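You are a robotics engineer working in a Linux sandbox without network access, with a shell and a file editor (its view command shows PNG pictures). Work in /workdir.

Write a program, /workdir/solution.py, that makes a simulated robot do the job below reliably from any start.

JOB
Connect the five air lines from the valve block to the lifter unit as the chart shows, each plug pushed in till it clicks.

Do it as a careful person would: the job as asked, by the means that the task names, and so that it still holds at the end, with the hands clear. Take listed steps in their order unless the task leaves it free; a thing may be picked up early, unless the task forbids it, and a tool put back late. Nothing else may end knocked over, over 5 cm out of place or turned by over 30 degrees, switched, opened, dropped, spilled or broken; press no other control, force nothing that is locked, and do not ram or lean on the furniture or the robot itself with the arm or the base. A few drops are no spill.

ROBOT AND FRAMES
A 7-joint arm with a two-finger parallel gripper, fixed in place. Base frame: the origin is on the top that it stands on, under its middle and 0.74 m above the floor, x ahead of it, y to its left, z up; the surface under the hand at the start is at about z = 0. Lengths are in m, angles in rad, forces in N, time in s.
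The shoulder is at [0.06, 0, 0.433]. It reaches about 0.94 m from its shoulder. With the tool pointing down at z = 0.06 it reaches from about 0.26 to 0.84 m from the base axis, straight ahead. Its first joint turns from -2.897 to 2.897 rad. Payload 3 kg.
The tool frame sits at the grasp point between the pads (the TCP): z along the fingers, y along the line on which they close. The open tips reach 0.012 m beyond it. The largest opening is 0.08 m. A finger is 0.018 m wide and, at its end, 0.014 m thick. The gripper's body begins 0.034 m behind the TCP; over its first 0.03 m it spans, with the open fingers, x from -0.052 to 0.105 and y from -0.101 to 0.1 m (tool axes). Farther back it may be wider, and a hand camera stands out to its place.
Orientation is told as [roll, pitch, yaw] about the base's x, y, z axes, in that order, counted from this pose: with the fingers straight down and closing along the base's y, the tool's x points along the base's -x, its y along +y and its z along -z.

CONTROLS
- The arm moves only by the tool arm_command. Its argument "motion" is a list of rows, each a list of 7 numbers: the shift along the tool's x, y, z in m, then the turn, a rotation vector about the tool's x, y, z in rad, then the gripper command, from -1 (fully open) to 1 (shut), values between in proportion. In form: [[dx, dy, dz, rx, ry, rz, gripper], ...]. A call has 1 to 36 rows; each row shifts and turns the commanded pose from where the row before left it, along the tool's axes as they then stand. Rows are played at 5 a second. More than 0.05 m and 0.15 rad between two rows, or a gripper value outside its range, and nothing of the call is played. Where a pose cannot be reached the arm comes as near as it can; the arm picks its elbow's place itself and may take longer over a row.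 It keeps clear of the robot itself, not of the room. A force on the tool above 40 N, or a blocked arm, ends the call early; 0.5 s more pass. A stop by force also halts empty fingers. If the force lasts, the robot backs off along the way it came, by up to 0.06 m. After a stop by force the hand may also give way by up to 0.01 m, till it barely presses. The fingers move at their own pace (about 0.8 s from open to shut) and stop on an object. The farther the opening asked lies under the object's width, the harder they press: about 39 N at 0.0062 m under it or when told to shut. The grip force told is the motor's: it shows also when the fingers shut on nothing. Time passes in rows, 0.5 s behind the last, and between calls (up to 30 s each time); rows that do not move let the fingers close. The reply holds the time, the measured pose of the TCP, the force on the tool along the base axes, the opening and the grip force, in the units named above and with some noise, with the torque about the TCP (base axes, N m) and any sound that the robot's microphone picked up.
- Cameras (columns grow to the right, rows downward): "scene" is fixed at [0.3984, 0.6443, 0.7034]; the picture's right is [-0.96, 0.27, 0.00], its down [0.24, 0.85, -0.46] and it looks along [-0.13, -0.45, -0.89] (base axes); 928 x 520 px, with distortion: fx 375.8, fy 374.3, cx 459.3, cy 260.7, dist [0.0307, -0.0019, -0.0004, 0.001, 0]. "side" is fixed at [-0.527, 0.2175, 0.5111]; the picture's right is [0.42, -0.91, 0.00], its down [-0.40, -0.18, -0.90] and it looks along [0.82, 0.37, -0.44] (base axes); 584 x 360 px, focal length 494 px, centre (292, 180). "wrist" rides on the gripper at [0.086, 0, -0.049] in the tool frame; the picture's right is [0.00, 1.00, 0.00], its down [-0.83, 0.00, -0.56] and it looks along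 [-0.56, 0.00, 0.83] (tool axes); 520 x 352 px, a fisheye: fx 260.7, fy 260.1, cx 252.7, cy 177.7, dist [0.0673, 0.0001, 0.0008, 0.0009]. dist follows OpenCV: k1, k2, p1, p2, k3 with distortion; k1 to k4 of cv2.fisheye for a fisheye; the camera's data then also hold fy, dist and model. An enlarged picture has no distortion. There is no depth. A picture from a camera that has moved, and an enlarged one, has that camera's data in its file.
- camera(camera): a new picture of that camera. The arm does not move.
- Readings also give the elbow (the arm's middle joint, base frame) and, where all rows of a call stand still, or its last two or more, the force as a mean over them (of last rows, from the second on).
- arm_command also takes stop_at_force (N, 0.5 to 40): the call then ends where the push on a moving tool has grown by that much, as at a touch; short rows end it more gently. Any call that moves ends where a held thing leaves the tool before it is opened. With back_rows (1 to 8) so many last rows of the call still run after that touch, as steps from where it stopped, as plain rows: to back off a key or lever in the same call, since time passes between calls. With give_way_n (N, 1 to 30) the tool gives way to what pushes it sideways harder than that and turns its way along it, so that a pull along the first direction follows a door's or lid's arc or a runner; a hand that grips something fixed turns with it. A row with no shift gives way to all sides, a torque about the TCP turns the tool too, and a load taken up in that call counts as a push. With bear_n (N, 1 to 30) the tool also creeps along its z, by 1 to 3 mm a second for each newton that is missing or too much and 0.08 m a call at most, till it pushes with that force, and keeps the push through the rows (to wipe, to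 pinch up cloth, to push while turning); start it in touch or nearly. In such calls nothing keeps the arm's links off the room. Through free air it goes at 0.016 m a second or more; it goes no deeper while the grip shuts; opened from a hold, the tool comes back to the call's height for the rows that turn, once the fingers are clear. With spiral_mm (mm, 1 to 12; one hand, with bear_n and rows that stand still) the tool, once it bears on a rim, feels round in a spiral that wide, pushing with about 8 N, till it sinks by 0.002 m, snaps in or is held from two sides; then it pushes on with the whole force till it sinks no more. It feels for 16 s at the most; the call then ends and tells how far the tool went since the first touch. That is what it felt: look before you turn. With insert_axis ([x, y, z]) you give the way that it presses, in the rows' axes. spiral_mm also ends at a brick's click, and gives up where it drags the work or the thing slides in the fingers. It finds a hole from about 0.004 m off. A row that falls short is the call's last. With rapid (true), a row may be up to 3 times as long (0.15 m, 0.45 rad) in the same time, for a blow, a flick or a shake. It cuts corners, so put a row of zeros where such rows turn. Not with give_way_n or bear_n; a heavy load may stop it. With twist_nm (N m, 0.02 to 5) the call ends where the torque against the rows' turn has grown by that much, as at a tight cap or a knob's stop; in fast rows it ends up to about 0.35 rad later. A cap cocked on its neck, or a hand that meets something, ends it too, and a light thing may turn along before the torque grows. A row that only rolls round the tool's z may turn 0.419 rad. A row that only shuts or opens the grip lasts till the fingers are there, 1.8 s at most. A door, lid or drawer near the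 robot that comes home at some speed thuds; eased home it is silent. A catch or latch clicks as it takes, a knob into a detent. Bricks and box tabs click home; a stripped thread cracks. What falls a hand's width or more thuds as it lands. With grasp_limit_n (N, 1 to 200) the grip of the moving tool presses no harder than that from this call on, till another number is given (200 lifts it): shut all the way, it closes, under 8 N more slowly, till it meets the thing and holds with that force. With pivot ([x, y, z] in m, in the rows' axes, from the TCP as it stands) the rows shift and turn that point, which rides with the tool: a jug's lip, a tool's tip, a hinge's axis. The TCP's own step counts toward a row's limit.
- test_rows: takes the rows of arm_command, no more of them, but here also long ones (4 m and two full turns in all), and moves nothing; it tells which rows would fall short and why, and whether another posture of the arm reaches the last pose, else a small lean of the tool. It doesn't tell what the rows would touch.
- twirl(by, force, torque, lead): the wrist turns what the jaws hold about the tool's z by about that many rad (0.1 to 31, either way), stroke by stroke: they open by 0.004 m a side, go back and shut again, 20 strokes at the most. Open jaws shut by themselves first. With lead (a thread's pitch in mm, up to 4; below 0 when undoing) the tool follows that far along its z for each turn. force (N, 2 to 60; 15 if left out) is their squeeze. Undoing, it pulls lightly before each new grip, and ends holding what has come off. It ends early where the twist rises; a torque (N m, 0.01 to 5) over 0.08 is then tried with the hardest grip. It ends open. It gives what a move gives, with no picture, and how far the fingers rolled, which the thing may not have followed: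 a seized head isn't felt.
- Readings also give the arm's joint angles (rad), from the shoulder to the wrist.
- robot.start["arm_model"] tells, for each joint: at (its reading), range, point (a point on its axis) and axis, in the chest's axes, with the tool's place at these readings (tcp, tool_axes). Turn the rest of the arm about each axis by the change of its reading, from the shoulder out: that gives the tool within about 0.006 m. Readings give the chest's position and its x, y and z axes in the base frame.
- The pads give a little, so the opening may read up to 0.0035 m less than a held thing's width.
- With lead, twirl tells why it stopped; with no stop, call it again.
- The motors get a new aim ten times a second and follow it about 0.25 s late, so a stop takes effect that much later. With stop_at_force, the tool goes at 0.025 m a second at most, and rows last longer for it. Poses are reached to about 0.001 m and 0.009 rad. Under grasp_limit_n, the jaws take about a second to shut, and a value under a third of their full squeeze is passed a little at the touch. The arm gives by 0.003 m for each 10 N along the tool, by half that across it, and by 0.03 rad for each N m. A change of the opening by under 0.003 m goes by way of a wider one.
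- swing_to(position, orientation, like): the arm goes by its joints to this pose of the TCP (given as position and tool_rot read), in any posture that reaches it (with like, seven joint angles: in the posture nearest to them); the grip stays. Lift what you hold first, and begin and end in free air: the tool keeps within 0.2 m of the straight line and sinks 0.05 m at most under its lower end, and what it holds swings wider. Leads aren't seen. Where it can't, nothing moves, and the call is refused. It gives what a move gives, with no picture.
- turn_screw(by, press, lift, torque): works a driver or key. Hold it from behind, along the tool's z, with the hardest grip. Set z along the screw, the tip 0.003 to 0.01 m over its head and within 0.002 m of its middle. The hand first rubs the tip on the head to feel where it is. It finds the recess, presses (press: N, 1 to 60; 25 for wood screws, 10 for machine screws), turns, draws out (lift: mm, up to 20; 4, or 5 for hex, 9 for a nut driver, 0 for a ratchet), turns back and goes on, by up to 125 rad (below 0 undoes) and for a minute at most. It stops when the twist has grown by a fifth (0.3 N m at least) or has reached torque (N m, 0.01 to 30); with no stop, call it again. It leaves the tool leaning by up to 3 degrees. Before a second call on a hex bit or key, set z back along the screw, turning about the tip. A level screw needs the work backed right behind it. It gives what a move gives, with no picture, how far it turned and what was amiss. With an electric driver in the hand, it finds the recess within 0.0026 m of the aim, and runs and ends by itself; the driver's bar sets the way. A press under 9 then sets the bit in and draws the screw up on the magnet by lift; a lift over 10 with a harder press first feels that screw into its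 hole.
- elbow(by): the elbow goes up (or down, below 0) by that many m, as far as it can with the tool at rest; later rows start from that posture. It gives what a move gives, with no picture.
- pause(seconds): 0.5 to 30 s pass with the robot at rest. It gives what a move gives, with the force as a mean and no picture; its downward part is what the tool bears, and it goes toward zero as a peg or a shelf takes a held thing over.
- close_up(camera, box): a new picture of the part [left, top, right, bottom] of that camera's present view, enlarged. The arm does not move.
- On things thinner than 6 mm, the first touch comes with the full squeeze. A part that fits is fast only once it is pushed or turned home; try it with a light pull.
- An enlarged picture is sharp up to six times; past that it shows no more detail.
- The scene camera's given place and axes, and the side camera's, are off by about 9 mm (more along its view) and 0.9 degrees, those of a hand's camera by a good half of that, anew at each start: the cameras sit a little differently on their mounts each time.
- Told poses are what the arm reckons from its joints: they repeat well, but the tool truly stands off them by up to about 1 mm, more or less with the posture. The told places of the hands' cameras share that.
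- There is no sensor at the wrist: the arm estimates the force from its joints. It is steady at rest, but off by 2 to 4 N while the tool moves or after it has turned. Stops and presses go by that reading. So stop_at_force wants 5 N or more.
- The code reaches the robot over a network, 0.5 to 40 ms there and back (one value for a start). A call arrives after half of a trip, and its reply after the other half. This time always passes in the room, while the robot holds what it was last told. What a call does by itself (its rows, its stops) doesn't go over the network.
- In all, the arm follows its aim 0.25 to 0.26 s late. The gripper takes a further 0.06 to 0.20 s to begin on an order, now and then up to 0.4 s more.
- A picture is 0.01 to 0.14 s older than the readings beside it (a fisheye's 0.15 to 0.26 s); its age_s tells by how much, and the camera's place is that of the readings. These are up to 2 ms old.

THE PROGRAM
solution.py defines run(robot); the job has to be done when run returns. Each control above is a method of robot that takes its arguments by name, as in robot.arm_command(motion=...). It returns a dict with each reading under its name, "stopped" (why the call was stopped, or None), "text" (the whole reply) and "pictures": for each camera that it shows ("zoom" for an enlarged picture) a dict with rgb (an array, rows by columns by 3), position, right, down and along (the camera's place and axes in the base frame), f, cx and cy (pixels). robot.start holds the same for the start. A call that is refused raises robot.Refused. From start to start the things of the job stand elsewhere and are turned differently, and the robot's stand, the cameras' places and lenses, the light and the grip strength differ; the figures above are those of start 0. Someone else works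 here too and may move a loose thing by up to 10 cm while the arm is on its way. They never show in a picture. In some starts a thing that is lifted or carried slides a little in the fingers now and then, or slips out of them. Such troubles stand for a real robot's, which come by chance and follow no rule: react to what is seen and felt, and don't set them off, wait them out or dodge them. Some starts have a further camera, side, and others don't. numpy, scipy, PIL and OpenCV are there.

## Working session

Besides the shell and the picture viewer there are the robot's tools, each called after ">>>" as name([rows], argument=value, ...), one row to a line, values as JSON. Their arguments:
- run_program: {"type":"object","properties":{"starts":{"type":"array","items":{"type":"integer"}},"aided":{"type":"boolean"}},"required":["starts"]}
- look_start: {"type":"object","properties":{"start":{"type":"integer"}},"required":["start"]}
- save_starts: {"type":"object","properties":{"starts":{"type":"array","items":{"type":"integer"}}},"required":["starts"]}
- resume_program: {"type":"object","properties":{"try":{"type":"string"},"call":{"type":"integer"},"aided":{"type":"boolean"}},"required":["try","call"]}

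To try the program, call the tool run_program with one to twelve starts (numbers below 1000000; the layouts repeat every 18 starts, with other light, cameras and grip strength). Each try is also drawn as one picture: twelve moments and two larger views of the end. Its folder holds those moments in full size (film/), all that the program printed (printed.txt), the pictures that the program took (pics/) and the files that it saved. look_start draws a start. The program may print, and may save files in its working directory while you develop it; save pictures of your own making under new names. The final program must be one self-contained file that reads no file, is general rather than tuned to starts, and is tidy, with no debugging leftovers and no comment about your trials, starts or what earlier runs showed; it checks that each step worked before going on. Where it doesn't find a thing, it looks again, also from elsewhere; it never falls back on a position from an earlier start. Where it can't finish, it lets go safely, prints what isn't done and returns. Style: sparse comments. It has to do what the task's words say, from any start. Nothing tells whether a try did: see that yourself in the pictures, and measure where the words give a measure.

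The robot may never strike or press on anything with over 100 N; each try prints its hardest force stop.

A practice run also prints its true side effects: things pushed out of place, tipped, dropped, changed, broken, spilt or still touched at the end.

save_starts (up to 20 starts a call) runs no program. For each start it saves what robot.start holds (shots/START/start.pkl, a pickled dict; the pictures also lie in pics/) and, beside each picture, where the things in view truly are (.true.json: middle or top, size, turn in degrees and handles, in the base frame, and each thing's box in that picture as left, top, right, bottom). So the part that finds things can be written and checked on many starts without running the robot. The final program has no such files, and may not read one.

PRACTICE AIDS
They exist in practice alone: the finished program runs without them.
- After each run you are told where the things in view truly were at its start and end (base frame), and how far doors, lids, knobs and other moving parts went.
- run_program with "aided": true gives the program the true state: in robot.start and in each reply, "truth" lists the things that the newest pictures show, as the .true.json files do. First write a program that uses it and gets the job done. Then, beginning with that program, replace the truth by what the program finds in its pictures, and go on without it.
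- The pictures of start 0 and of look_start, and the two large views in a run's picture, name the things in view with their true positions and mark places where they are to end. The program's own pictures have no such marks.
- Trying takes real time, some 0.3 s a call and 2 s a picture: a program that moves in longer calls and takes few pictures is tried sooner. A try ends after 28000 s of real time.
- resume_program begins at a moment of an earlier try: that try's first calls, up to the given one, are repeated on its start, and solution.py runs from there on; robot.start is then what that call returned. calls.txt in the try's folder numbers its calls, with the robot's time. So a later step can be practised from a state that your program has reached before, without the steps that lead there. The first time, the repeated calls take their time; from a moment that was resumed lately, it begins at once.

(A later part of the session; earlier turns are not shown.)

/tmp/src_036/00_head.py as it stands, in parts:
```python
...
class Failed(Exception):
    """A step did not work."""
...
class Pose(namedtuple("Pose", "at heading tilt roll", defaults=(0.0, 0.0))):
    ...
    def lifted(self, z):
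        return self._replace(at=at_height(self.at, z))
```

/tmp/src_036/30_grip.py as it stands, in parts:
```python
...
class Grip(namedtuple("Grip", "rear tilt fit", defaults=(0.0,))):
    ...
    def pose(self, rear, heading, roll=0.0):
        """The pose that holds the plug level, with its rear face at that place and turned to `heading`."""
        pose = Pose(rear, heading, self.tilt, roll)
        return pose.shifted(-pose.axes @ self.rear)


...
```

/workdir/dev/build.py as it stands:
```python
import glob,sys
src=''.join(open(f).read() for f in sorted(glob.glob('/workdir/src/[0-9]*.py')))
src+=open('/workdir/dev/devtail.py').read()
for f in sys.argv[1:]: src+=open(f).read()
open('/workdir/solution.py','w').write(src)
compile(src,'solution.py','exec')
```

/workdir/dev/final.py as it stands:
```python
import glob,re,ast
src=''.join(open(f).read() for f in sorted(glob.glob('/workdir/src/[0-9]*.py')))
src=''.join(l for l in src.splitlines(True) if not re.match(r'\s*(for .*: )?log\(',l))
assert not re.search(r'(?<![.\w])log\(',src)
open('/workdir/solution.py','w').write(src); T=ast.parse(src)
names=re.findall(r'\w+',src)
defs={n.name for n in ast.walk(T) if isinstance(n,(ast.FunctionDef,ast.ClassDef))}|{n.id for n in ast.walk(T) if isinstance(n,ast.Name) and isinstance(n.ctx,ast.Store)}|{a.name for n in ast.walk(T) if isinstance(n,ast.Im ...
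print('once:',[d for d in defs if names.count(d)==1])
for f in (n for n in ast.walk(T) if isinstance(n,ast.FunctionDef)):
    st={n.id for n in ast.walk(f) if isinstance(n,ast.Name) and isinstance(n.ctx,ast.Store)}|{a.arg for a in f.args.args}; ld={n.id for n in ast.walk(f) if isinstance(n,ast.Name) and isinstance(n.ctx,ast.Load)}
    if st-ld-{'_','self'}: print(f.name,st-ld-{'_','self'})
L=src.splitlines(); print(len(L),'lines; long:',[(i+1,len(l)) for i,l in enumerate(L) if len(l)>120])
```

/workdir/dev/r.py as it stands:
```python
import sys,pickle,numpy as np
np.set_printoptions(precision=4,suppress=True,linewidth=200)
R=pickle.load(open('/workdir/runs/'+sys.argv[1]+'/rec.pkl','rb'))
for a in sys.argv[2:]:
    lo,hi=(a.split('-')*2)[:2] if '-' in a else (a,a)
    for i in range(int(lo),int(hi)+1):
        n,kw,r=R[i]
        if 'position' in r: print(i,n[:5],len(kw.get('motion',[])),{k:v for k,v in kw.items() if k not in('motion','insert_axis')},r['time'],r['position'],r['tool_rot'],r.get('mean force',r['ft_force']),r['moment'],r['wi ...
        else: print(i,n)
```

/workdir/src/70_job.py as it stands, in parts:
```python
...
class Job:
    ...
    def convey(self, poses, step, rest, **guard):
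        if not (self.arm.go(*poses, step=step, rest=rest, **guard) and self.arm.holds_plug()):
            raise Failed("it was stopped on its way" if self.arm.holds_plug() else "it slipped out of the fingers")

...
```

>>> run_program(starts=[12601,12606,12614,12615,12617,12635,12604,12605,12607,12611,12612,12613])

```text
start 12601: the program ran to its end; ended at 504 s after 301 calls; force stops 0; side effects: none; picture: runs/038_start12601/film.png
truly, at the start (base frame, m): red air line middle [0.497, 0.32, 0.003]; red plug middle [0.569, 0.224, 0.008], turned -157.0 degrees; red plug middle [0.514, 0.201, 0.008], turned -157.0 degrees; blue air line middle [0.37, 0.282, 0.004]; blue plug middle [0.364, 0.157, 0.008], turned 146.0 degrees; blue plug middle [0.315, 0.191, 0.008], turned 146.0 degrees; yellow air line middle [0.729, 0.313, 0.004]; yellow plug middle [0.814, 0.23, 0.008], turned -149.0 degrees; yellow plug middle [0.763, 0.199, 0.008], turned -149.0 degrees; black air line middle [0.388, 0.349, 0.003]; black plug middle [0.453, 0.248, 0.008], turned -162.0 degrees; black plug middle [0.396, 0.229, 0.008], turned -162.0 degrees; green air line middle [0.671, 0.334, 0.004]; green plug middle [0.707, 0.219, 0.008], turned -179.0 degrees; green plug middle [0.647, 0.218, 0.008], turned -178.0 degrees; air line chart middle [0.456, -0.137, 0.133], turned -175.0 degrees
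truly, at the end (base frame, m): red air line middle [0.609, 0.193, 0.021]; red plug middle [0.765, 0.114, 0.042], turned -179.0 degrees; red plug middle [0.455, 0.114, 0.042], turned 180.0 degrees; blue air line middle [0.594, 0.209, 0.028]; blue plug middle [0.725, 0.114, 0.042], turned -166.0 degrees; blue plug middle [0.495, 0.114, 0.042], turned -180.0 degrees; yellow air line middle [0.529, 0.192, 0.021]; yellow plug middle [0.685, 0.114, 0.042], turned -180.0 degrees; yellow plug middle [0.375, 0.114, 0.042], turned 180.0 degrees; black air line middle [0.49, 0.196, 0.031]; black plug middle [0.645, 0.114, 0.042], turned -180.0 degrees; black plug middle [0.335, 0.114, 0.042], turned 180.0 degrees; green air line middle [0.511, 0.219, 0.02]; green plug middle [0.415, 0.114, 0.042], turned 0.0 degrees; green plug middle [0.605, 0.114, 0.042], turned 0.0 degrees; air line chart middle [0.456, -0.137, 0.133], turned -175.0 degrees
All five air lines are connected.

start 12606: the program ran to its end; ended at 467 s after 283 calls; force stops 0; side effects: none; picture: runs/038_start12606/film.png
truly, at the start (base frame, m): red air line middle [0.625, -0.168, 0.005]; red plug middle [0.548, -0.264, 0.007], turned 132.0 degrees; red plug middle [0.517, -0.213, 0.007], turned 129.0 degrees; blue air line middle [0.431, -0.027, 0.003]; blue plug middle [0.35, -0.116, 0.008], turned 123.0 degrees; blue plug middle [0.317, -0.066, 0.008], turned 123.0 degrees; yellow air line middle [0.75, -0.248, 0.004]; yellow plug middle [0.675, -0.342, 0.008], turned 128.0 degrees; yellow plug middle [0.639, -0.294, 0.008], turned 126.0 degrees; black air line middle [0.562, -0.121, 0.003]; black plug middle [0.459, -0.179, 0.008], turned 108.0 degrees; black plug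 middle [0.441, -0.122, 0.008], turned 104.0 degrees; green air line middle [0.722, -0.344, 0.003]; green plug middle [0.629, -0.42, 0.008], turned 115.0 degrees; green plug middle [0.604, -0.365, 0.008], turned 115.0 degrees
truly, at the end (base frame, m): red air line middle [0.567, -0.294, 0.02]; red plug middle [0.621, -0.46, 0.042], turned 136.0 degrees; red plug middle [0.402, -0.241, 0.042], turned 135.0 degrees; blue air line middle [0.582, -0.279, 0.021]; blue plug middle [0.593, -0.432, 0.042], turned 135.0 degrees; blue plug middle [0.431, -0.269, 0.042], turned 135.0 degrees; yellow air line middle [0.511, -0.238, 0.022]; yellow plug middle [0.565, -0.404, 0.042], turned 135.0 degrees; yellow plug middle [0.346, -0.184, 0.042], turned 135.0 degrees; black air line middle [0.482, -0.21, 0.02]; black plug middle [0.537, -0.375, 0.042], turned 136.0 degrees; black plug middle [0.318, -0.156, 0.042], turned 135.0 degrees; green air line middle [0.515, -0.205, 0.019]; green plug middle [0.508, -0.347, 0.042], turned 135.0 degrees; green plug middle [0.374, -0.213, 0.042], turned 135.0 degrees; air line chart middle [0.292, -0.477, 0.133], turned 139.0 degrees
All five air lines are connected.

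start 12614: the program ran to its end; ended at 447 s after 273 calls; force stops 0; side effects: none; picture: runs/038_start12614/film.png
truly, at the start (base frame, m): red air line middle [0.485, 0.402, 0.003]; red plug middle [0.53, 0.291, 0.008], turned -172.0 degrees; red plug middle [0.471, 0.283, 0.008], turned -172.0 degrees; blue air line middle [0.275, 0.386, 0.003]; blue plug middle [0.277, 0.264, 0.008], turned 171.0 degrees; blue plug middle [0.221, 0.282, 0.008], turned 166.0 degrees; yellow air line middle [0.734, 0.331, 0.003]; yellow plug middle [0.819, 0.247, 0.008], turned -149.0 degrees; yellow plug middle [0.767, 0.216, 0.008], turned -149.0 degrees; black air line middle [0.345, 0.409, 0.005]; black plug middle [0.39, 0.291, 0.007], turned -169.0 degrees; black plug middle [0.324, 0.296, 0.007], turned -176.0 degrees; green air line middle [0.576, 0.423, 0.003]; green plug middle [0.636, 0.319, 0.008], turned -165.0 degrees; green plug middle [0.578, 0.303, 0.008], turned -165.0 degrees; air line chart middle [0.503, -0.022, 0.133], turned -177.0 degrees
truly, at the end (base frame, m): red air line middle [0.559, 0.293, 0.021]; red plug middle [0.715, 0.214, 0.043], turned -179.0 degrees; red plug middle [0.405, 0.214, 0.042], turned -180.0 degrees; blue air line middle [0.558, 0.314, 0.021]; blue plug middle [0.675, 0.214, 0.042], turned -180.0 degrees; blue plug middle [0.445, 0.214, 0.042], turned -180.0 degrees; yellow air line middle [0.479, 0.295, 0.026]; yellow plug middle [0.635, 0.214, 0.042], turned -179.0 degrees; yellow plug middle [0.325, 0.214, 0.042], turned 180.0 degrees; black air line middle [0.44, 0.292, 0.021]; black plug middle [0.595, 0.214, 0.042], turned -180.0 degrees; black plug middle [0.285, 0.214, 0.042],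 turned -180.0 degrees; green air line middle [0.46, 0.319, 0.018]; green plug middle [0.555, 0.214, 0.042], turned -180.0 degrees; green plug middle [0.365, 0.214, 0.042], turned -180.0 degrees; air line chart middle [0.503, -0.022, 0.133], turned -177.0 degrees
All five air lines are connected.

start 12615: the program ran to its end; ended at 409 s after 253 calls; force stops 0; side effects: none; picture: runs/038_start12615/film.png
truly, at the start (base frame, m): red air line middle [0.459, 0.356, 0.003]; red plug middle [0.52, 0.253, 0.008], turned -164.0 degrees; red plug middle [0.463, 0.236, 0.008], turned -164.0 degrees; blue air line middle [0.322, 0.45, 0.003]; blue plug middle [0.386, 0.348, 0.008], turned -162.0 degrees; blue plug middle [0.329, 0.33, 0.008], turned -162.0 degrees; yellow air line middle [0.735, 0.326, 0.003]; yellow plug middle [0.768, 0.211, 0.008], turned -179.0 degrees; yellow plug middle [0.709, 0.209, 0.008], turned -179.0 degrees; black air line middle [0.379, 0.328, 0.003]; black plug middle [0.42, 0.216, 0.008], turned -174.0 degrees; black plug middle [0.361, 0.21, 0.008], turned -174.0 degrees; green air line middle [0.661, 0.399, 0.003]; green plug middle [0.692, 0.283, 0.008], turned -180.0 degrees; green plug middle [0.632, 0.283, 0.008], turned -180.0 degrees; air line chart middle [0.435, -0.057, 0.133], turned 173.0 degrees
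truly, at the end (base frame, m): red air line middle [0.558, 0.242, 0.021]; red plug middle [0.715, 0.164, 0.042], turned 1.0 degrees; red plug middle [0.405, 0.164, 0.042], turned 180.0 degrees; blue air line middle [0.558, 0.264, 0.022]; blue plug middle [0.675, 0.164, 0.042], turned -180.0 degrees; blue plug middle [0.445, 0.164, 0.042], turned -180.0 degrees; yellow air line middle [0.475, 0.241, 0.029]; yellow plug middle [0.635, 0.164, 0.043], turned -2.0 degrees; yellow plug middle [0.325, 0.164, 0.042], turned 180.0 degrees; black air line middle [0.441, 0.242, 0.021]; black plug middle [0.595, 0.164, 0.042], turned -180.0 degrees; black plug middle [0.285, 0.164, 0.042], turned -180.0 degrees; green air line middle [0.461, 0.269, 0.019]; green plug middle [0.555, 0.164, 0.042], turned -180.0 degrees; green plug middle [0.365, 0.164, 0.042], turned -180.0 degrees; air line chart middle [0.435, -0.057, 0.133], turned 173.0 degrees
All five air lines are connected.

start 12617: the program ran to its end; ended at 548 s after 365 calls; force stops 0; side effects: none; picture: runs/038_start12617/film.png
truly, at the start (base frame, m): red air line middle [0.609, 0.451, 0.003]; red plug middle [0.583, 0.334, 0.008], turned 153.0 degrees; red plug middle [0.53, 0.361, 0.008], turned 153.0 degrees; blue air line middle [0.356, 0.497, 0.003]; blue plug middle [0.39, 0.382, 0.008], turned -178.0 degrees; blue plug middle [0.33, 0.381, 0.008], turned -178.0 degrees; yellow air line middle [0.79, 0.255, 0.003]; yellow plug middle [0.882, 0.179, 0.008], turned -144.0 degrees; black air line middle [0.412, 0.379, 0.003]; black plug middle [0.491, 0.289, 0.008], turned -153.0 degrees; black plug middle [0.438, 0.262, 0.008], turned -153.0 degrees; green air line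 middle [0.734, 0.393, 0.003]; green plug middle [0.775, 0.28, 0.008], turned -175.0 degrees; green plug middle [0.715, 0.275, 0.008], turned -175.0 degrees; air line chart middle [0.639, -0.031, 0.133], turned 179.0 degrees
truly, at the end (base frame, m): red air line middle [0.608, 0.292, 0.02]; red plug middle [0.765, 0.214, 0.042], turned -179.0 degrees; red plug middle [0.455, 0.214, 0.042], turned -180.0 degrees; blue air line middle [0.609, 0.313, 0.02]; blue plug middle [0.725, 0.214, 0.042], turned -179.0 degrees; blue plug middle [0.495, 0.214, 0.042], turned -180.0 degrees; yellow air line middle [0.531, 0.293, 0.034]; yellow plug middle [0.375, 0.214, 0.042], turned -180.0 degrees; yellow plug middle [0.685, 0.214, 0.042], turned 2.0 degrees; black air line middle [0.489, 0.293, 0.023]; black plug middle [0.645, 0.214, 0.042], turned -179.0 degrees; black plug middle [0.335, 0.214, 0.042], turned -180.0 degrees; green air line middle [0.507, 0.319, 0.02]; green plug middle [0.605, 0.214, 0.042], turned -180.0 degrees; green plug middle [0.415, 0.214, 0.042], turned -180.0 degrees; air line chart middle [0.639, -0.031, 0.133], turned 179.0 degrees
All five air lines are connected.

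start 12635: the program ran to its end; ended at 576 s after 399 calls; force stops 0; side effects: none; picture: runs/038_start12635/film.png
truly, at the start (base frame, m): red air line middle [0.609, 0.451, 0.003]; red plug middle [0.583, 0.334, 0.008], turned 153.0 degrees; red plug middle [0.53, 0.361, 0.008], turned 153.0 degrees; blue air line middle [0.356, 0.497, 0.003]; blue plug middle [0.39, 0.382, 0.008], turned -178.0 degrees; blue plug middle [0.33, 0.381, 0.008], turned -178.0 degrees; yellow air line middle [0.79, 0.255, 0.003]; yellow plug middle [0.882, 0.179, 0.008], turned -144.0 degrees; black air line middle [0.412, 0.379, 0.003]; black plug middle [0.491, 0.289, 0.008], turned -153.0 degrees; black plug middle [0.438, 0.262, 0.008], turned -153.0 degrees; green air line middle [0.734, 0.393, 0.003]; green plug middle [0.775, 0.28, 0.008], turned -175.0 degrees; green plug middle [0.715, 0.275, 0.008], turned -175.0 degrees; air line chart middle [0.639, -0.031, 0.133], turned 179.0 degrees
truly, at the end (base frame, m): red air line middle [0.609, 0.293, 0.02]; red plug middle [0.765, 0.214, 0.042], turned -179.0 degrees; red plug middle [0.455, 0.214, 0.042], turned -180.0 degrees; blue air line middle [0.61, 0.314, 0.02]; blue plug middle [0.725, 0.214, 0.042], turned -180.0 degrees; blue plug middle [0.495, 0.214, 0.042], turned -180.0 degrees; yellow air line middle [0.532, 0.293, 0.037]; yellow plug middle [0.375, 0.214, 0.042], turned -179.0 degrees; yellow plug middle [0.685, 0.214, 0.042], turned 1.0 degrees; black air line middle [0.489, 0.293, 0.022]; black plug middle [0.645, 0.214, 0.042], turned -179.0 degrees; black plug middle [0.335, 0.214, 0.042], turned -180.0 degrees; green air line middle [0.507, 0.319, 0.02]; green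 plug middle [0.605, 0.214, 0.042], turned -180.0 degrees; green plug middle [0.415, 0.214, 0.042], turned -180.0 degrees; air line chart middle [0.639, -0.031, 0.133], turned 179.0 degrees
All five air lines are connected.

start 12604: the program ran to its end; ended at 451 s after 265 calls; force stops 0; side effects: none; picture: runs/038_start12604/film.png
truly, at the start (base frame, m): red air line middle [0.124, 0.569, 0.005]; red plug middle [0.232, 0.511, 0.007], turned -133.0 degrees; red plug middle [0.188, 0.471, 0.007], turned -131.0 degrees; blue air line middle [-0.096, 0.449, 0.003]; blue plug middle [0.024, 0.451, 0.008], turned -104.0 degrees; blue plug middle [0.01, 0.393, 0.008], turned -104.0 degrees; yellow air line middle [0.243, 0.72, 0.006]; yellow plug middle [0.359, 0.696, 0.007], turned -114.0 degrees; yellow plug middle [0.336, 0.641, 0.007], turned -123.0 degrees; black air line middle [0.086, 0.498, 0.004]; black plug middle [0.176, 0.426, 0.007], turned -144.0 degrees; black plug middle [0.136, 0.386, 0.008], turned -142.0 degrees; green air line middle [0.246, 0.7, 0.003]; green plug middle [0.302, 0.587, 0.008], turned -167.0 degrees; green plug middle [0.237, 0.586, 0.008], turned -163.0 degrees
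truly, at the end (base frame, m): red air line middle [0.259, 0.531, 0.019]; red plug middle [0.425, 0.586, 0.042], turned -134.0 degrees; red plug middle [0.206, 0.367, 0.042], turned -135.0 degrees; blue air line middle [0.238, 0.536, 0.029]; blue plug middle [0.397, 0.558, 0.042], turned 45.0 degrees; blue plug middle [0.234, 0.395, 0.042], turned -134.0 degrees; yellow air line middle [0.202, 0.474, 0.022]; yellow plug middle [0.368, 0.53, 0.042], turned -133.0 degrees; yellow plug middle [0.149, 0.31, 0.042], turned -134.0 degrees; black air line middle [0.173, 0.443, 0.021]; black plug middle [0.121, 0.282, 0.042], turned 45.0 degrees; black plug middle [0.34, 0.501, 0.042], turned 46.0 degrees; green air line middle [0.17, 0.48, 0.02]; green plug middle [0.312, 0.473, 0.042], turned -134.0 degrees; green plug middle [0.177, 0.339, 0.042], turned -135.0 degrees; air line chart middle [0.464, 0.286, 0.133], turned -139.0 degrees
All five air lines are connected.

start 12605: the program ran to its end; ended at 471 s after 292 calls; force stops 0; side effects: none; picture: runs/038_start12605/film.png
truly, at the start (base frame, m): red air line middle [0.511, 0.347, 0.003]; red plug middle [0.57, 0.242, 0.008], turned -165.0 degrees; red plug middle [0.512, 0.227, 0.008], turned -165.0 degrees; blue air line middle [0.343, 0.258, 0.003]; blue plug middle [0.375, 0.143, 0.008], turned -179.0 degrees; blue plug middle [0.315, 0.142, 0.008], turned -179.0 degrees; yellow air line middle [0.722, 0.277, 0.003]; yellow plug middle [0.808, 0.194, 0.008], turned -148.0 degrees; yellow plug middle [0.757, 0.163, 0.008], turned -148.0 degrees; black air line middle [0.418, 0.318, 0.003]; black plug middle [0.451, 0.203, 0.008], turned -179.0 degrees; black plug middle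 [0.391, 0.202, 0.008], turned -179.0 degrees; green air line middle [0.617, 0.34, 0.003]; green plug middle [0.68, 0.238, 0.008], turned -163.0 degrees; green plug middle [0.623, 0.221, 0.008], turned -163.0 degrees; air line chart middle [0.449, -0.135, 0.133], turned -173.0 degrees
truly, at the end (base frame, m): red air line middle [0.608, 0.195, 0.024]; red plug middle [0.765, 0.114, 0.042], turned -180.0 degrees; red plug middle [0.455, 0.114, 0.042], turned 180.0 degrees; blue air line middle [0.608, 0.214, 0.021]; blue plug middle [0.725, 0.114, 0.043], turned -179.0 degrees; blue plug middle [0.495, 0.114, 0.042], turned -180.0 degrees; yellow air line middle [0.53, 0.193, 0.023]; yellow plug middle [0.685, 0.114, 0.042], turned -180.0 degrees; yellow plug middle [0.375, 0.114, 0.042], turned -180.0 degrees; black air line middle [0.49, 0.194, 0.026]; black plug middle [0.645, 0.114, 0.042], turned -179.0 degrees; black plug middle [0.335, 0.114, 0.042], turned 180.0 degrees; green air line middle [0.51, 0.218, 0.016]; green plug middle [0.605, 0.114, 0.042], turned -179.0 degrees; green plug middle [0.415, 0.114, 0.042], turned 180.0 degrees; air line chart middle [0.449, -0.135, 0.133], turned -173.0 degrees
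All five air lines are connected.

start 12607: the program ran to its end; ended at 471 s after 279 calls; force stops 0; side effects: none; picture: runs/038_start12607/film.png
truly, at the start (base frame, m): red air line middle [0.436, 0.312, 0.003]; red plug middle [0.52, 0.225, 0.008], turned -150.0 degrees; red plug middle [0.468, 0.196, 0.008], turned -150.0 degrees; blue air line middle [0.315, 0.294, 0.003]; blue plug middle [0.323, 0.169, 0.008], turned 156.0 degrees; blue plug middle [0.268, 0.193, 0.008], turned 156.0 degrees; yellow air line middle [0.769, 0.212, 0.003]; yellow plug middle [0.837, 0.113, 0.008], turned -160.0 degrees; yellow plug middle [0.781, 0.093, 0.008], turned -160.0 degrees; black air line middle [0.382, 0.366, 0.004]; black plug middle [0.411, 0.25, 0.007], turned -179.0 degrees; black plug middle [0.353, 0.25, 0.008], turned 180.0 degrees; green air line middle [0.57, 0.335, 0.003]; green plug middle [0.651, 0.246, 0.008], turned -153.0 degrees; green plug middle [0.597, 0.218, 0.008], turned -153.0 degrees; air line chart middle [0.471, -0.129, 0.133], turned 180.0 degrees
truly, at the end (base frame, m): red air line middle [0.558, 0.196, 0.028]; red plug middle [0.715, 0.114, 0.042], turned -180.0 degrees; red plug middle [0.405, 0.114, 0.042], turned -180.0 degrees; blue air line middle [0.551, 0.212, 0.019]; blue plug middle [0.675, 0.114, 0.042], turned -180.0 degrees; blue plug middle [0.445, 0.114, 0.042], turned 180.0 degrees; yellow air line middle [0.479, 0.194, 0.025]; yellow plug middle [0.635, 0.114, 0.042], turned -179.0 degrees; yellow plug middle [0.325, 0.114, 0.042], turned -180.0 degrees; black air line middle [0.44, 0.194, 0.025]; black plug middle [0.595, 0.114, 0.042], turned -179.0 degrees; black plug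 middle [0.285, 0.114, 0.042], turned -180.0 degrees; green air line middle [0.457, 0.218, 0.016]; green plug middle [0.555, 0.114, 0.042], turned -180.0 degrees; green plug middle [0.365, 0.114, 0.042], turned 180.0 degrees; air line chart middle [0.471, -0.129, 0.133], turned 180.0 degrees
All five air lines are connected.

start 12611: the program ran to its end; ended at 442 s after 273 calls; force stops 0; side effects: none; picture: runs/038_start12611/film.png
truly, at the start (base frame, m): red air line middle [0.468, 0.392, 0.004]; red plug middle [0.528, 0.308, 0.008], turned -172.0 degrees; red plug middle [0.471, 0.257, 0.007], turned -166.0 degrees; blue air line middle [0.343, 0.474, 0.003]; blue plug middle [0.309, 0.36, 0.008], turned 149.0 degrees; blue plug middle [0.257, 0.391, 0.008], turned 149.0 degrees; yellow air line middle [0.683, 0.443, 0.004]; yellow plug middle [0.737, 0.336, 0.008], turned -168.0 degrees; yellow plug middle [0.677, 0.324, 0.008], turned -167.0 degrees; black air line middle [0.445, 0.446, 0.003]; black plug middle [0.497, 0.338, 0.008], turned -163.0 degrees; black plug middle [0.439, 0.327, 0.008], turned -170.0 degrees; green air line middle [0.626, 0.388, 0.004]; green plug middle [0.631, 0.269, 0.008], turned 167.0 degrees; green plug middle [0.572, 0.281, 0.008], turned 167.0 degrees
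truly, at the end (base frame, m): red air line middle [0.56, 0.293, 0.02]; red plug middle [0.715, 0.214, 0.042], turned -179.0 degrees; red plug middle [0.405, 0.214, 0.042], turned 179.0 degrees; blue air line middle [0.558, 0.314, 0.022]; blue plug middle [0.675, 0.214, 0.042], turned -179.0 degrees; blue plug middle [0.445, 0.214, 0.042], turned 180.0 degrees; yellow air line middle [0.479, 0.293, 0.022]; yellow plug middle [0.635, 0.214, 0.042], turned -179.0 degrees; yellow plug middle [0.325, 0.214, 0.042], turned -180.0 degrees; black air line middle [0.44, 0.293, 0.021]; black plug middle [0.595, 0.214, 0.043], turned -179.0 degrees; black plug middle [0.285, 0.214, 0.042], turned 180.0 degrees; green air line middle [0.459, 0.319, 0.02]; green plug middle [0.555, 0.214, 0.042], turned -180.0 degrees; green plug middle [0.365, 0.214, 0.042], turned -180.0 degrees; air line chart middle [0.567, -0.008, 0.133], turned -178.0 degrees
All five air lines are connected.

start 12612: the program ran to its end; ended at 409 s after 253 calls; force stops 0; side effects: none; picture: runs/038_start12612/film.png
truly, at the start (base frame, m): red air line middle [0.362, 0.369, 0.003]; red plug middle [0.477, 0.334, 0.008], turned -121.0 degrees; red plug middle [0.446, 0.283, 0.008], turned -121.0 degrees; blue air line middle [0.252, 0.36, 0.005]; blue plug middle [0.344, 0.284, 0.008], turned -144.0 degrees; blue plug middle [0.297, 0.248, 0.007], turned -147.0 degrees; yellow air line middle [0.59, 0.566, 0.003]; yellow plug middle [0.647, 0.46, 0.008], turned -166.0 degrees; yellow plug middle [0.589, 0.446, 0.008], turned -166.0 degrees; black air line middle [0.297, 0.277, 0.003]; black plug middle [0.394, 0.206, 0.008], turned -141.0 degrees; black plug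 middle [0.347, 0.169, 0.008], turned -141.0 degrees; green air line middle [0.478, 0.505, 0.003]; green plug middle [0.547, 0.408, 0.008], turned -159.0 degrees; green plug middle [0.491, 0.386, 0.008], turned -159.0 degrees
truly, at the end (base frame, m): red air line middle [0.512, 0.352, 0.026]; red plug middle [0.672, 0.41, 0.042], turned 45.0 degrees; red plug middle [0.453, 0.19, 0.042], turned -135.0 degrees; blue air line middle [0.49, 0.37, 0.025]; blue plug middle [0.481, 0.218, 0.042], turned 45.0 degrees; blue plug middle [0.644, 0.381, 0.042], turned 45.0 degrees; yellow air line middle [0.448, 0.3, 0.029]; yellow plug middle [0.616, 0.353, 0.042], turned -134.0 degrees; yellow plug middle [0.397, 0.134, 0.042], turned -135.0 degrees; black air line middle [0.422, 0.271, 0.021]; black plug middle [0.588, 0.325, 0.042], turned -135.0 degrees; black plug middle [0.368, 0.105, 0.042], turned -135.0 degrees; green air line middle [0.419, 0.304, 0.018]; green plug middle [0.559, 0.296, 0.042], turned -135.0 degrees; green plug middle [0.425, 0.162, 0.042], turned -135.0 degrees; air line chart middle [0.574, 0.023, 0.133], turned -136.0 degrees
All five air lines are connected.

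start 12613: the program ran to its end; ended at 555 s after 331 calls; force stops 0; side effects: none; picture: runs/038_start12613/film.png
truly, at the start (base frame, m): red air line middle [0.361, 0.473, 0.003]; red plug middle [0.474, 0.434, 0.008], turned -124.0 degrees; red plug middle [0.441, 0.384, 0.008], turned -124.0 degrees; blue air line middle [0.206, 0.21, 0.003]; blue plug middle [0.318, 0.168, 0.008], turned -124.0 degrees; blue plug middle [0.284, 0.119, 0.008], turned -124.0 degrees; yellow air line middle [0.555, 0.514, 0.003]; yellow plug middle [0.675, 0.509, 0.008], turned -107.0 degrees; yellow plug middle [0.658, 0.452, 0.008], turned -107.0 degrees; black air line middle [0.4, 0.349, 0.003]; black plug middle [0.48, 0.255, 0.008], turned -164.0 degrees; black plug middle [0.422, 0.238, 0.008], turned -164.0 degrees; green air line middle [0.444, 0.422, 0.006]; green plug middle [0.542, 0.354, 0.008], turned -141.0 degrees; green plug middle [0.495, 0.316, 0.008], turned -141.0 degrees
truly, at the end (base frame, m): red air line middle [0.509, 0.355, 0.026]; red plug middle [0.453, 0.19, 0.042], turned -135.0 degrees; red plug middle [0.672, 0.409, 0.042], turned 45.0 degrees; blue air line middle [0.499, 0.372, 0.025]; blue plug middle [0.481, 0.219, 0.042], turned -135.0 degrees; blue plug middle [0.644, 0.381, 0.042], turned 43.0 degrees; yellow air line middle [0.449, 0.3, 0.025]; yellow plug middle [0.616, 0.353, 0.042], turned -135.0 degrees; yellow plug middle [0.397, 0.134, 0.042], turned -135.0 degrees; black air line middle [0.422, 0.269, 0.02]; black plug middle [0.587, 0.325, 0.042], turned -134.0 degrees; black plug middle [0.368, 0.106, 0.042], turned -135.0 degrees; green air line middle [0.418, 0.303, 0.017]; green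 plug middle [0.559, 0.296, 0.042], turned -135.0 degrees; green plug middle [0.425, 0.162, 0.042], turned -135.0 degrees; air line chart middle [0.761, 0.147, 0.133], turned -130.0 degrees
All five air lines are connected.
```

```bash
cd /workdir; rm -rf /tmp/src_038; cp -r src /tmp/src_038; python dev/s.py 38 | sed 's/[0-9]*:[a-z][a-z][a-z][A-E1-5] ok /. /g; s/\*\*[0-9]*:SECOND LOOK[^*]*\*\*/2nd/g; s/ M / /g; s/ M / /g; s/\[[0-9]*:the tool went[^*]*\*\*/**/g'; grep -h -A1 "put down" runs/038_*/log.txt | cut -c1-130; grep -h "seat" runs/038_*/log.txt | tr -s ' ' | cut -d' ' -f5- | tr '\n' ';'
```

```text
== 12601 <rbykg> . . <ygbk> . **98:RESCUE** ~yel^ <ygbk> . 146:greC B(plug) ~gre^ . . 208:bluA [218:heard: thud] ok . 253:blaE 2nd ok . END 504s real s 833.2
== 12604 <rkygb> . . 64:blaE B(plug) ~bla^ 82:blaE 2nd ok . . . 177:greC **183:BACK OUT** ok . . . END 451s real s 734.7
== 12605 <gyrbk> . . <rbky> 64:redB B(line) ~red <bkyr> 78:bluA B(plug) ~blu <yrbk> . . 137:redB **143:BACK OUT** ok . . . . 253:bla4 B(plug) ~bla^ . END 470s real s 728.9
== 12606 <rkygb> . . . . . . 151:greC B(line) ~gre . . 207:bluA B(plug) ~blu . . **268:RESEAT A 0.0015** [274:the tool went since the first touch: [-0.001, -0.0012, -0.0012] |  3: ] END 466s real s 751.2
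== 12607 <gbykr> 22:greC **35:NO CLICK** ok . . . 113:yelD B(reached) ~yel . . 170:blaE 2nd ok [193:OOR: row 6 (row 6: joint 5, 6 at its end (1 is at the shoulder); short] [194:OOR: row 1 (row 1: joint 5, 6 at its end (1 is at the shoulder); short] [196:OOR: row 1 (row 1: joint 5, 6 at its end (1 is at the shoulder); short] . 220:redB B(line) ~red . . END 471s real s 778.1
== 12611 <rkgyb> . 44:red1 B(plug) ~red^ . . . 123:greC B(line) ~gre <ygb> . . . . . . END 442s real s 711.7
== 12612 <rkgyb> . . . . 108:greC **114:BACK OUT** ok . <by> 151:bluA B(line) ~blu . . . . END 409s real s 683.7
== 12613 <kygrb> 22:blaE 2nd ok 48:bla4 B(plug) ~bla 64:bla4 B(plug) ~bla^ . <gyrb> 102:greC B(line) ~gre . 139:gre5 **150:NO CLICK** ok . . 206:redB B(plug) ~red^ 227:redB B(plug) ~red^ . . 286:bluA B(reached) ok . END 555s real s 871.5
== 12614 <rkgyb> . . 64:blaE 2nd ok . 110:greC B(line) ~gre . . 166:yelD B(reached) ~yel . 202:yel3 **213:NO CLICK** ok . . END 447s real s 734.6
== 12615 <rkgyb> . . . . . . 149:yelD B(plug) ~yel . . . . END 409s real s 679.2
== 12617 <rbkyg> . <rbkgy> . . <bkyg> . 134:blaE 2nd ok . 196:yelD B(reached) ~yel <gy> 218:greC B(line) ~gre . . 299:yelD B(reached) ~yel . . END 548s real s 903.7
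== 12635 <rbkyg> . . . 107:blu2 [115:heard: thud |  11: the held thing left the tool] **115:blue it slipped out of the fingers** 125:blu2 B(plug) ~blu . 173:blaE 2nd ok . 235:yelD B(reached) ~yel <gy> 257:greC B(line) ~gre . . 337:yelD B(reached) ~yel . . END 576s real s 904
1:0.0;B:0.0 D:0.3;1:-0.1 2:0.1 3:-0.1 4:0.0 5:0.1;A:0.0 B:0.0 C:0.2 D:0.3 E:0.0;1:-0.1 2:0.1 3:0.2 4:0.0 5:0.0;A:0.0 B:0.0 C:0.0 D:0.1 E:0.2;1:-0.3 2:0.1 3:0.0 4:-0.1 5:0.0;A:0.0 B:0.0 C:0.0 D:0.0 E:0.0;1:0.0 2:0.2 3:0.1 4:0.0 5:-0.1;A:1.5 B:0.0 C:0.0 D:0.0 E:-0.1;1:-0.1 2:0.1 3:0.1 4:0.0 5:-0.1;A:0.0 B:0.1 C:0.0 D:-0.1 E:-0.1;1:-0.1 2:0.0 3:0.0 4:0.0 5:-0.1;A:0.0 B:0.0 C:0.0 D:0.0 E:0.1;1:-0.1 2:0.1 3:0.0 4:0.1 5:-0.1;A:0.1 B:0.1 C:-0.1 D:0.0 E:-0.2;1:0.0 2:0.0 3:0.0 4:-0.1 5:-0.1;A:-0.1 B:0.0 C:-0.1 D:0.0 E:0.0;1:0.0 2:0.3 3:0.0 4:0.0 5:-0.1;A:0.1 B:0.0 C:-0.1 D:0.0 E:0.0;1:0.2 2:0.0 3:0.0 4:-0.2 5:-0.1;A:0.1 B:0.1 C:-0.1 D:0.0 E:-0.1;1:0.0 2:0.1 3:0.1 4:-0.1 5:0.0;A:0.1 B:0.0 C:-0.2 D:0.0 E:0.1;1:-0.1 2:0.1 3:0.0 4:0.0 5:-0.1;A:0.0 B:0.2 C:0.0 D:0.0 E:0.1;1:0.0 2:0.1 3:0.0 4:0.0 5:-0.1;A:0.1 B:0.1 C:0.0 D:-0.1 E:0.0;
```

```bash
cd /workdir; cat > dev/xp.py <<'E'

_lu = Job.line_up; _n = [0]
def _line_up(self, *a):
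    _n[0] += 1
    if _n[0] in (1, 3, 7, 9, 13): raise Failed("it sits badly (injected)")
    return _lu(self, *a)
Job.line_up = _line_up
_cv = Job.carry; _m = [0]
def _carry(self, mate, port):
    _m[0] += 1
    if _m[0] == 11:
        self.convey([self.arm.pose.lifted(0.12)], 0.03, 1)
        raise Failed("it was stopped (injected)")
    return _cv(self, mate, port)
Job.carry = _carry
E
python dev/build.py dev/xp.py; python dev/r.py 038_start12607 190-199 | cut -c1-150;  grep "^\[\(19[0-9]\) " runs/038_start12607/log.txt | grep -v plug | cut -c1-200
```

```text
190 arm_c 3 {} 319.1 [0.2849, 0.1254, 0.0476] [0.028, -0.208, -1.56] [0.06, 0.84, -2.65] [-0.16, 0.15, -0.07] 0.0225  
191 arm_c 1 {} 319.9 [0.2848, 0.1256, 0.0655] [0.028, -0.206, -1.56] [-0.9, 0.2, -2.5] [0.0, -0.01, -0.19] 0.0225  
192 arm_c 2 {} 321.5 [0.2851, 0.1257, 0.0851] [0.028, -0.208, -1.56] [-0.3, -1.0, -0.9] [0.18, 0.02, -0.2] 0.0445  
193 arm_c 12 {} 323.3 [0.3664, 0.1829, 0.2152] [0.021, -0.067, -1.52] [-0.8, 0.6, -3.1] [-0.07, -0.01, -0.17] 0.0445  
194 arm_c 1 {} 324.1 [0.3664, 0.1827, 0.218] [0.021, -0.065, -1.52] [0.5, 1.3, -0.4] [-0.19, 0.14, -0.28] 0.0445  
195 swing 0 {'position': [0.38464493216152124, 0.18964721076926688, 0.2542943378376674], 'orientation': [0.11644223964662559, -0.034159625358604506, -
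196 arm_c 6 {} 325.7 [0.3866, 0.1905, 0.2547] [0.119, -0.028, -1.527] [-1.5, 1.1, -1.1] [-0.2, -0.19, -0.23] 0.0445  
197 swing 0 {'position': [0.5005957473904651, 0.2745158849685555, 0.34], 'orientation': [0.0, 0.15707963267948988, -1.46763059237007], 'like': [0.5572
198 close_up
199 close_up
[193 323s]    > out of reach, approached as far as the arm can: row 6 (row 6: joint 5, 6 at its end (1 is at the shoulder); short by 0.04 m and 0.035 rad)
[194 324s]    > out of reach, approached as far as the arm can: row 1 (row 1: joint 5, 6 at its end (1 is at the shoulder); short by 0.041 m and 0.0 rad)
[196 326s]    > out of reach, approached as far as the arm can: row 1 (row 1: joint 5, 6 at its end (1 is at the shoulder); short by 0.039 m and 0.052 rad)
[196 326s] soar [ 0.35  0.22  0.3   2.28  2.86 -0.58 -0.75]
[197 330s]      [ 0.66  0.01 -0.13  2.33  0.21  0.75  1.84]
[199 330s] ===== order black red
[199 330s] connect black 4
```

>>> run_program(starts=[12603,12604,12612])

```text
start 12603: the program ran to its end; ended at 669 s after 382 calls; force stops 0; side effects: none; picture: runs/039_start12603/film.png
truly, at the start (base frame, m): red air line middle [0.544, 0.328, 0.003]; red plug middle [0.587, 0.216, 0.008], turned -173.0 degrees; red plug middle [0.527, 0.209, 0.008], turned -173.0 degrees; blue air line middle [0.329, 0.388, 0.003]; blue plug middle [0.364, 0.274, 0.008], turned -177.0 degrees; blue plug middle [0.305, 0.271, 0.008], turned -177.0 degrees; yellow air line middle [0.773, 0.301, 0.003]; yellow plug middle [0.829, 0.195, 0.008], turned -166.0 degrees; yellow plug middle [0.771, 0.181, 0.008], turned -166.0 degrees; black air line middle [0.456, 0.373, 0.003]; black plug middle [0.48, 0.255, 0.008], turned 177.0 degrees;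 black plug middle [0.42, 0.258, 0.008], turned 177.0 degrees; green air line middle [0.65, 0.302, 0.003]; green plug middle [0.693, 0.19, 0.008], turned -174.0 degrees; green plug middle [0.633, 0.183, 0.008], turned -174.0 degrees
truly, at the end (base frame, m): red air line middle [0.608, 0.188, 0.02]; red plug middle [0.765, 0.114, 0.042], turned -179.0 degrees; red plug middle [0.455, 0.114, 0.042], turned -1.0 degrees; blue air line middle [0.608, 0.214, 0.021]; blue plug middle [0.725, 0.114, 0.042], turned -180.0 degrees; blue plug middle [0.495, 0.114, 0.042], turned 180.0 degrees; yellow air line middle [0.53, 0.194, 0.025]; yellow plug middle [0.685, 0.114, 0.042], turned -179.0 degrees; yellow plug middle [0.375, 0.114, 0.042], turned -180.0 degrees; black air line middle [0.49, 0.193, 0.021]; black plug middle [0.645, 0.114, 0.042], turned -179.0 degrees; black plug middle [0.335, 0.114, 0.042], turned -180.0 degrees; green air line middle [0.51, 0.218, 0.018]; green plug middle [0.605, 0.114, 0.042], turned -179.0 degrees; green plug middle [0.415, 0.114, 0.042], turned -180.0 degrees; air line chart middle [0.448, -0.134, 0.133], turned 175.0 degrees
All five air lines are connected.

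start 12604: the program ran to its end; ended at 661 s after 354 calls; force stops 0; side effects: none; picture: runs/039_start12604/film.png
truly, at the start (base frame, m): red air line middle [0.124, 0.569, 0.005]; red plug middle [0.232, 0.511, 0.007], turned -133.0 degrees; red plug middle [0.188, 0.471, 0.007], turned -131.0 degrees; blue air line middle [-0.096, 0.449, 0.003]; blue plug middle [0.024, 0.451, 0.008], turned -104.0 degrees; blue plug middle [0.01, 0.393, 0.008], turned -104.0 degrees; yellow air line middle [0.243, 0.72, 0.006]; yellow plug middle [0.359, 0.696, 0.007], turned -114.0 degrees; yellow plug middle [0.336, 0.641, 0.007], turned -123.0 degrees; black air line middle [0.086, 0.498, 0.004]; black plug middle [0.176, 0.426, 0.007], turned -144.0 degrees; black plug middle [0.136, 0.386, 0.008], turned -142.0 degrees; green air line middle [0.246, 0.7, 0.003]; green plug middle [0.302, 0.587, 0.008], turned -167.0 degrees; green plug middle [0.237, 0.586, 0.008], turned -163.0 degrees
truly, at the end (base frame, m): red air line middle [0.259, 0.532, 0.019]; red plug middle [0.425, 0.586, 0.042], turned -134.0 degrees; red plug middle [0.206, 0.367, 0.042], turned -135.0 degrees; blue air line middle [0.243, 0.548, 0.025]; blue plug middle [0.396, 0.558, 0.042], turned -134.0 degrees; blue plug middle [0.234, 0.395, 0.042], turned -135.0 degrees; yellow air line middle [0.205, 0.477, 0.031]; yellow plug middle [0.149, 0.31, 0.042], turned -135.0 degrees; yellow plug middle [0.368, 0.53, 0.042], turned 49.0 degrees; black air line middle [0.174, 0.446, 0.021]; black plug middle [0.121, 0.282, 0.042], turned 45.0 degrees; black plug middle [0.34, 0.501, 0.042], turned 45.0 degrees; green air line middle [0.17, 0.479, 0.018]; green plug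 middle [0.312, 0.473, 0.042], turned -135.0 degrees; green plug middle [0.177, 0.339, 0.042], turned -135.0 degrees; air line chart middle [0.464, 0.286, 0.133], turned -139.0 degrees
All five air lines are connected.

start 12612: the program ran to its end; ended at 698 s after 410 calls; force stops 0; side effects: none; picture: runs/039_start12612/film.png
truly, at the start (base frame, m): red air line middle [0.362, 0.369, 0.003]; red plug middle [0.477, 0.334, 0.008], turned -121.0 degrees; red plug middle [0.446, 0.283, 0.008], turned -121.0 degrees; blue air line middle [0.252, 0.36, 0.005]; blue plug middle [0.344, 0.284, 0.008], turned -144.0 degrees; blue plug middle [0.297, 0.248, 0.007], turned -147.0 degrees; yellow air line middle [0.59, 0.566, 0.003]; yellow plug middle [0.647, 0.46, 0.008], turned -166.0 degrees; yellow plug middle [0.589, 0.446, 0.008], turned -166.0 degrees; black air line middle [0.297, 0.277, 0.003]; black plug middle [0.394, 0.206, 0.008], turned -141.0 degrees; black plug middle [0.347, 0.169, 0.008], turned -141.0 degrees; green air line middle [0.478, 0.505, 0.003]; green plug middle [0.547, 0.408, 0.008], turned -159.0 degrees; green plug middle [0.491, 0.386, 0.008], turned -159.0 degrees
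truly, at the end (base frame, m): red air line middle [0.507, 0.356, 0.022]; red plug middle [0.453, 0.191, 0.042], turned 44.0 degrees; red plug middle [0.672, 0.409, 0.042], turned 46.0 degrees; blue air line middle [0.507, 0.355, 0.025]; blue plug middle [0.644, 0.381, 0.042], turned 45.0 degrees; blue plug middle [0.481, 0.219, 0.042], turned 45.0 degrees; yellow air line middle [0.452, 0.297, 0.025]; yellow plug middle [0.616, 0.353, 0.042], turned -134.0 degrees; yellow plug middle [0.397, 0.134, 0.042], turned -135.0 degrees; black air line middle [0.422, 0.27, 0.02]; black plug middle [0.588, 0.325, 0.042], turned -135.0 degrees; black plug middle [0.368, 0.105, 0.042], turned -135.0 degrees; green air line middle [0.421, 0.306, 0.023]; green plug middle [0.425, 0.162, 0.042], turned -135.0 degrees; green plug middle [0.559, 0.296, 0.042], turned 45.0 degrees; air line chart middle [0.574, 0.023, 0.133], turned -136.0 degrees
All five air lines are connected.
```

```bash
cd /workdir; python dev/s.py 39 | sed 's/[0-9]*:[a-z][a-z][a-z][A-E1-5] ok /. /g; s/\*\*[0-9]*:SECOND LOOK[^*]*\*\*/2nd/g; s/ M / /g; s/ M / /g; s/\[[0-9]*:the tool went[^*]*\*\*/**/g; s/it sits badly (injected)/X/g'; python dev/final.py; grep -n "#" solution.py | cut -c1-150; grep -n -i "open(\|pickle\|truth\|log(\|print(" solution.py; md5sum solution.py; cat src/60_survey.py
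```

```text
== 12603 <rkgyb> 22:redB **32:red X** 41:redB B(plug) ~gre . 81:red1 B(plug) ~red^ [92: 4: F changed by as much as was asked] 99:red1 **108:red X** . . . 179:greC **189:green X** . 222:gre5 **230:green X** . 259:yelD **266:yellow it was stopped (injected)** . . 317:bluA **329:blue X** . . END 670s real s 838.2
== 12604 <rkygb> 22:redB **32:red X** . 67:red1 **75:red X** . . . 150:yelD **160:yellow X** <gyb> . 192:gre5 **200:green X** . 229:yelD **237:yellow it was stopped (injected)** . . 289:bluA **299:blue X** . . END 661s real s 836.8
== 12612 <rkgyb> 22:redB **32:red X** . 64:red1 **72:red X** . . <kgby> 123:bla4 B(plug) ~bla^ . 161:greC B(line) ~gre <bgy> 175:bluA **185:blue X** <ybg> 194:yelD **200:BACK OUT** ok 217:yel3 **226:yellow X** . 255:bluA **262:blue it was stopped (injected)** . 293:blu2 B(plug) ~blu . 329:greC **339:green X** . 370:gre5 **379:green it sits badly in the fingers** . END 698s real s 903.8
once: ['run']
1667 lines; long: []
20:# A plug, measured from the rear face of its coloured body.
24:NECK = 0.082  # so much tube is stiff enough to carry the plug
26:# The blocks and their ports.
31:# The robot; its stand and its hand are boxes, given by two corners.
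43:                        [9, 8.1, -5.7], [-8.1, 8.1, -5.7], [-8.1, 2, -5.7]]) / 1000  # y counts from the pad's face
46:# The handling.
48:ARC_MARGIN = 0.03  # between a loose plug and a connected line
49:PUSHES = (20, 25, 28)  # N
50:ON_TABLE, LOW, HIGH, HOISTED = 0.014, 0.085, 0.14, 0.48  # heights of the TCP
65:# ---------------------------------------------------------------- geometry
162:# ---------------------------------------------------------------- pictures
402:# ---------------------------------------------------------------- ports
529:# ---------------------------------------------------------------- the chart
536:# Strokes of the signs in a box 10 wide and 10 high, y downward.
652:# ---------------------------------------------------------------- close views of a plug
671:# The body's circular edges: weight, distance from the rear face, radius, arc from the top, whether it is outline.
705:    # A guess: mm along the line of sight, sideways and across it, and degrees of pitch.
730:# ---------------------------------------------------------------- planning
1031:            own = own if lifted else np.maximum(own, own[0])  # a dragged loop does not open
1119:# ---------------------------------------------------------------- the arm
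1254:# ---------------------------------------------------------------- the survey
1256:# Parts of the hand camera's picture.
1331:# ---------------------------------------------------------------- the job
1338:        self.missed = []  # places where taking a tube did not work
858:        tints = np.log(table.read(table.rgb, points) + 10)
1663:        print(f"Stopped: {why}.")
1667:    print(f"Not connected: {', '.join(undone)}." if undone else "All five air lines are connected.")
fff78b15beec64551b203a78feed4b3d  solution.py
# ---------------------------------------------------------------- the survey

# Parts of the hand camera's picture.
HALVES = ([15, 0, 260, 245], [245, 0, 490, 245])
FINGERS, HELD_PLUG = [135, 122, 365, 352], [180, 192, 340, 352]


def aimed_at(target, heading, tilt, distance):
    """The pose at which the hand camera looks straight at the target."""
    pose = Pose(target, heading, np.radians(tilt))
    return unwound(pose.shifted(-pose.axes @ (CAMERA + distance * CAMERA_AXIS)))


def lookout(frame, u, v, z, turn, tilt):
    return unwound(Pose(frame.point(u, v, z), frame.heading + np.radians(turn), np.radians(tilt)))


def coloured_plugs(table, least):
    return [plug for colour in COLOURS if colour != "black" for plug in table.plugs(colour, least)]


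def find_lines(arm):
    """A frame in the midst of the loose plugs, which point against its v."""
    hints = []
    for name, picture in arm.robot.start["pictures"].items():
        view = View(picture, tool=arm.tool() if name == "wrist" else None)
        hints += [plug.at for plug in coloured_plugs(TableMap([view], SHOULDER, 0.9, 0.003), 0.48)]
    crowd = max(([p for p in hints if gap(p, q) < 0.35] for q in hints), key=len, default=[])
    places = [np.median(crowd, axis=0)] if len(crowd) >= 3 else []
    first = bearing(arm.pose.at - SHOULDER)
    places += [SHOULDER + 0.5 * level(a) for a in sorted(np.arange(-2, 2.1, 0.8), key=lambda a: abs(a - first))]
    for place in places:
        way = bearing(place - SHOULDER)
        above = at_height(SHOULDER + np.clip(gap(place, SHOULDER), 0.4, 0.62) * level(way), 0.37)
        pose = unwound(Pose(above, way + np.radians(80), np.radians(-15)))
        if abs(arm.reading["joint angles"][2]) > 0.9 or not arm.travel(pose, 0.36, opening=0.03):
            arm.clear_mast(pose.lifted(0.4))
            arm.travel(pose, 0.36, opening=0.03)
        plugs = coloured_plugs(TableMap([arm.view(box) for box in HALVES], above, 0.6, 0.002), 0.62)
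        ahead = sum(level(plug.heading) for plug in plugs)
        if np.linalg.norm(ahead) > 2.5:
            return Frame(np.mean([plug.at for plug in plugs], axis=0), bearing(-ahead))
    raise Failed("the air lines are not in sight")


def find_blocks(arm, lines):
    """The two blocks, left one first, and their ports' names. This also fixes the hand camera's mount."""
    for u, v, turn in ((0.05, 0.04, 5), (0.05, 0.1, -15), (0.0, 0.1, 25), (0.0, 0.0, 90), (0.0, 0.0, 180)):
        arm.travel(lookout(lines, u, v, 0.21, turn, 18))
        views = [arm.view(box) for box in ([15, 25, 270, 280], [235, 25, 490, 280])]
        fingers = arm.view(FINGERS)
        with suppress(Failed):
            blocks, mount = rough_blocks(views)
            for b, swing, tilt, distance in ((1, 15, 0, 0.17), (1, 50, 15, 0.21), (0, 50, 0, 0.2), (0, 0, 12, 0.18)):
                block, heading = blocks[b], blocks[b].heading + np.radians(swing)
                arm.travel(aimed_at(block.point(0, 0.01, PORT_HEIGHT), heading, tilt, distance))
                views.append(arm.view_of([block.port(0), block.port(4)], 25))
                blocks, mount = adjust(views, blocks, mount, 0.018)
            blocks, mount = adjust(views, blocks, mount, 0.012)
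            blocks, mount = adjust(views, blocks, mount, 0.004)
            names = [read_labels(views, block) for block in blocks]
            fingers.remount(mount)
            blocks, arm.mount = adjust(views, blocks, mount, 0.012, sight_pads(fingers, arm.opening))
            if sorted(names[0] + names[1]) == list(NUMBERS + LETTERS):
                return blocks, names
    raise Failed("the valve block and the lifter unit are not in sight")


def find_chart(arm, frame):
    for u, v, turn, tilt in ((-0.04, 0.03, 10, 22), (-0.04, -0.04, 5, 18), (-0.12, 0.0, 5, 22), (0.06, 0.0, 20, 22)):
        arm.travel(lookout(frame, u, v, 0.34, turn, tilt))
        with suppress(Failed):
            ends = np.concatenate(list(chart_bars(arm.view()).values()))
            return read_chart(arm.enlarged(ends, 0.22 * np.ptp(ends, axis=0).max()))
    raise Failed("the chart cannot be read")
```

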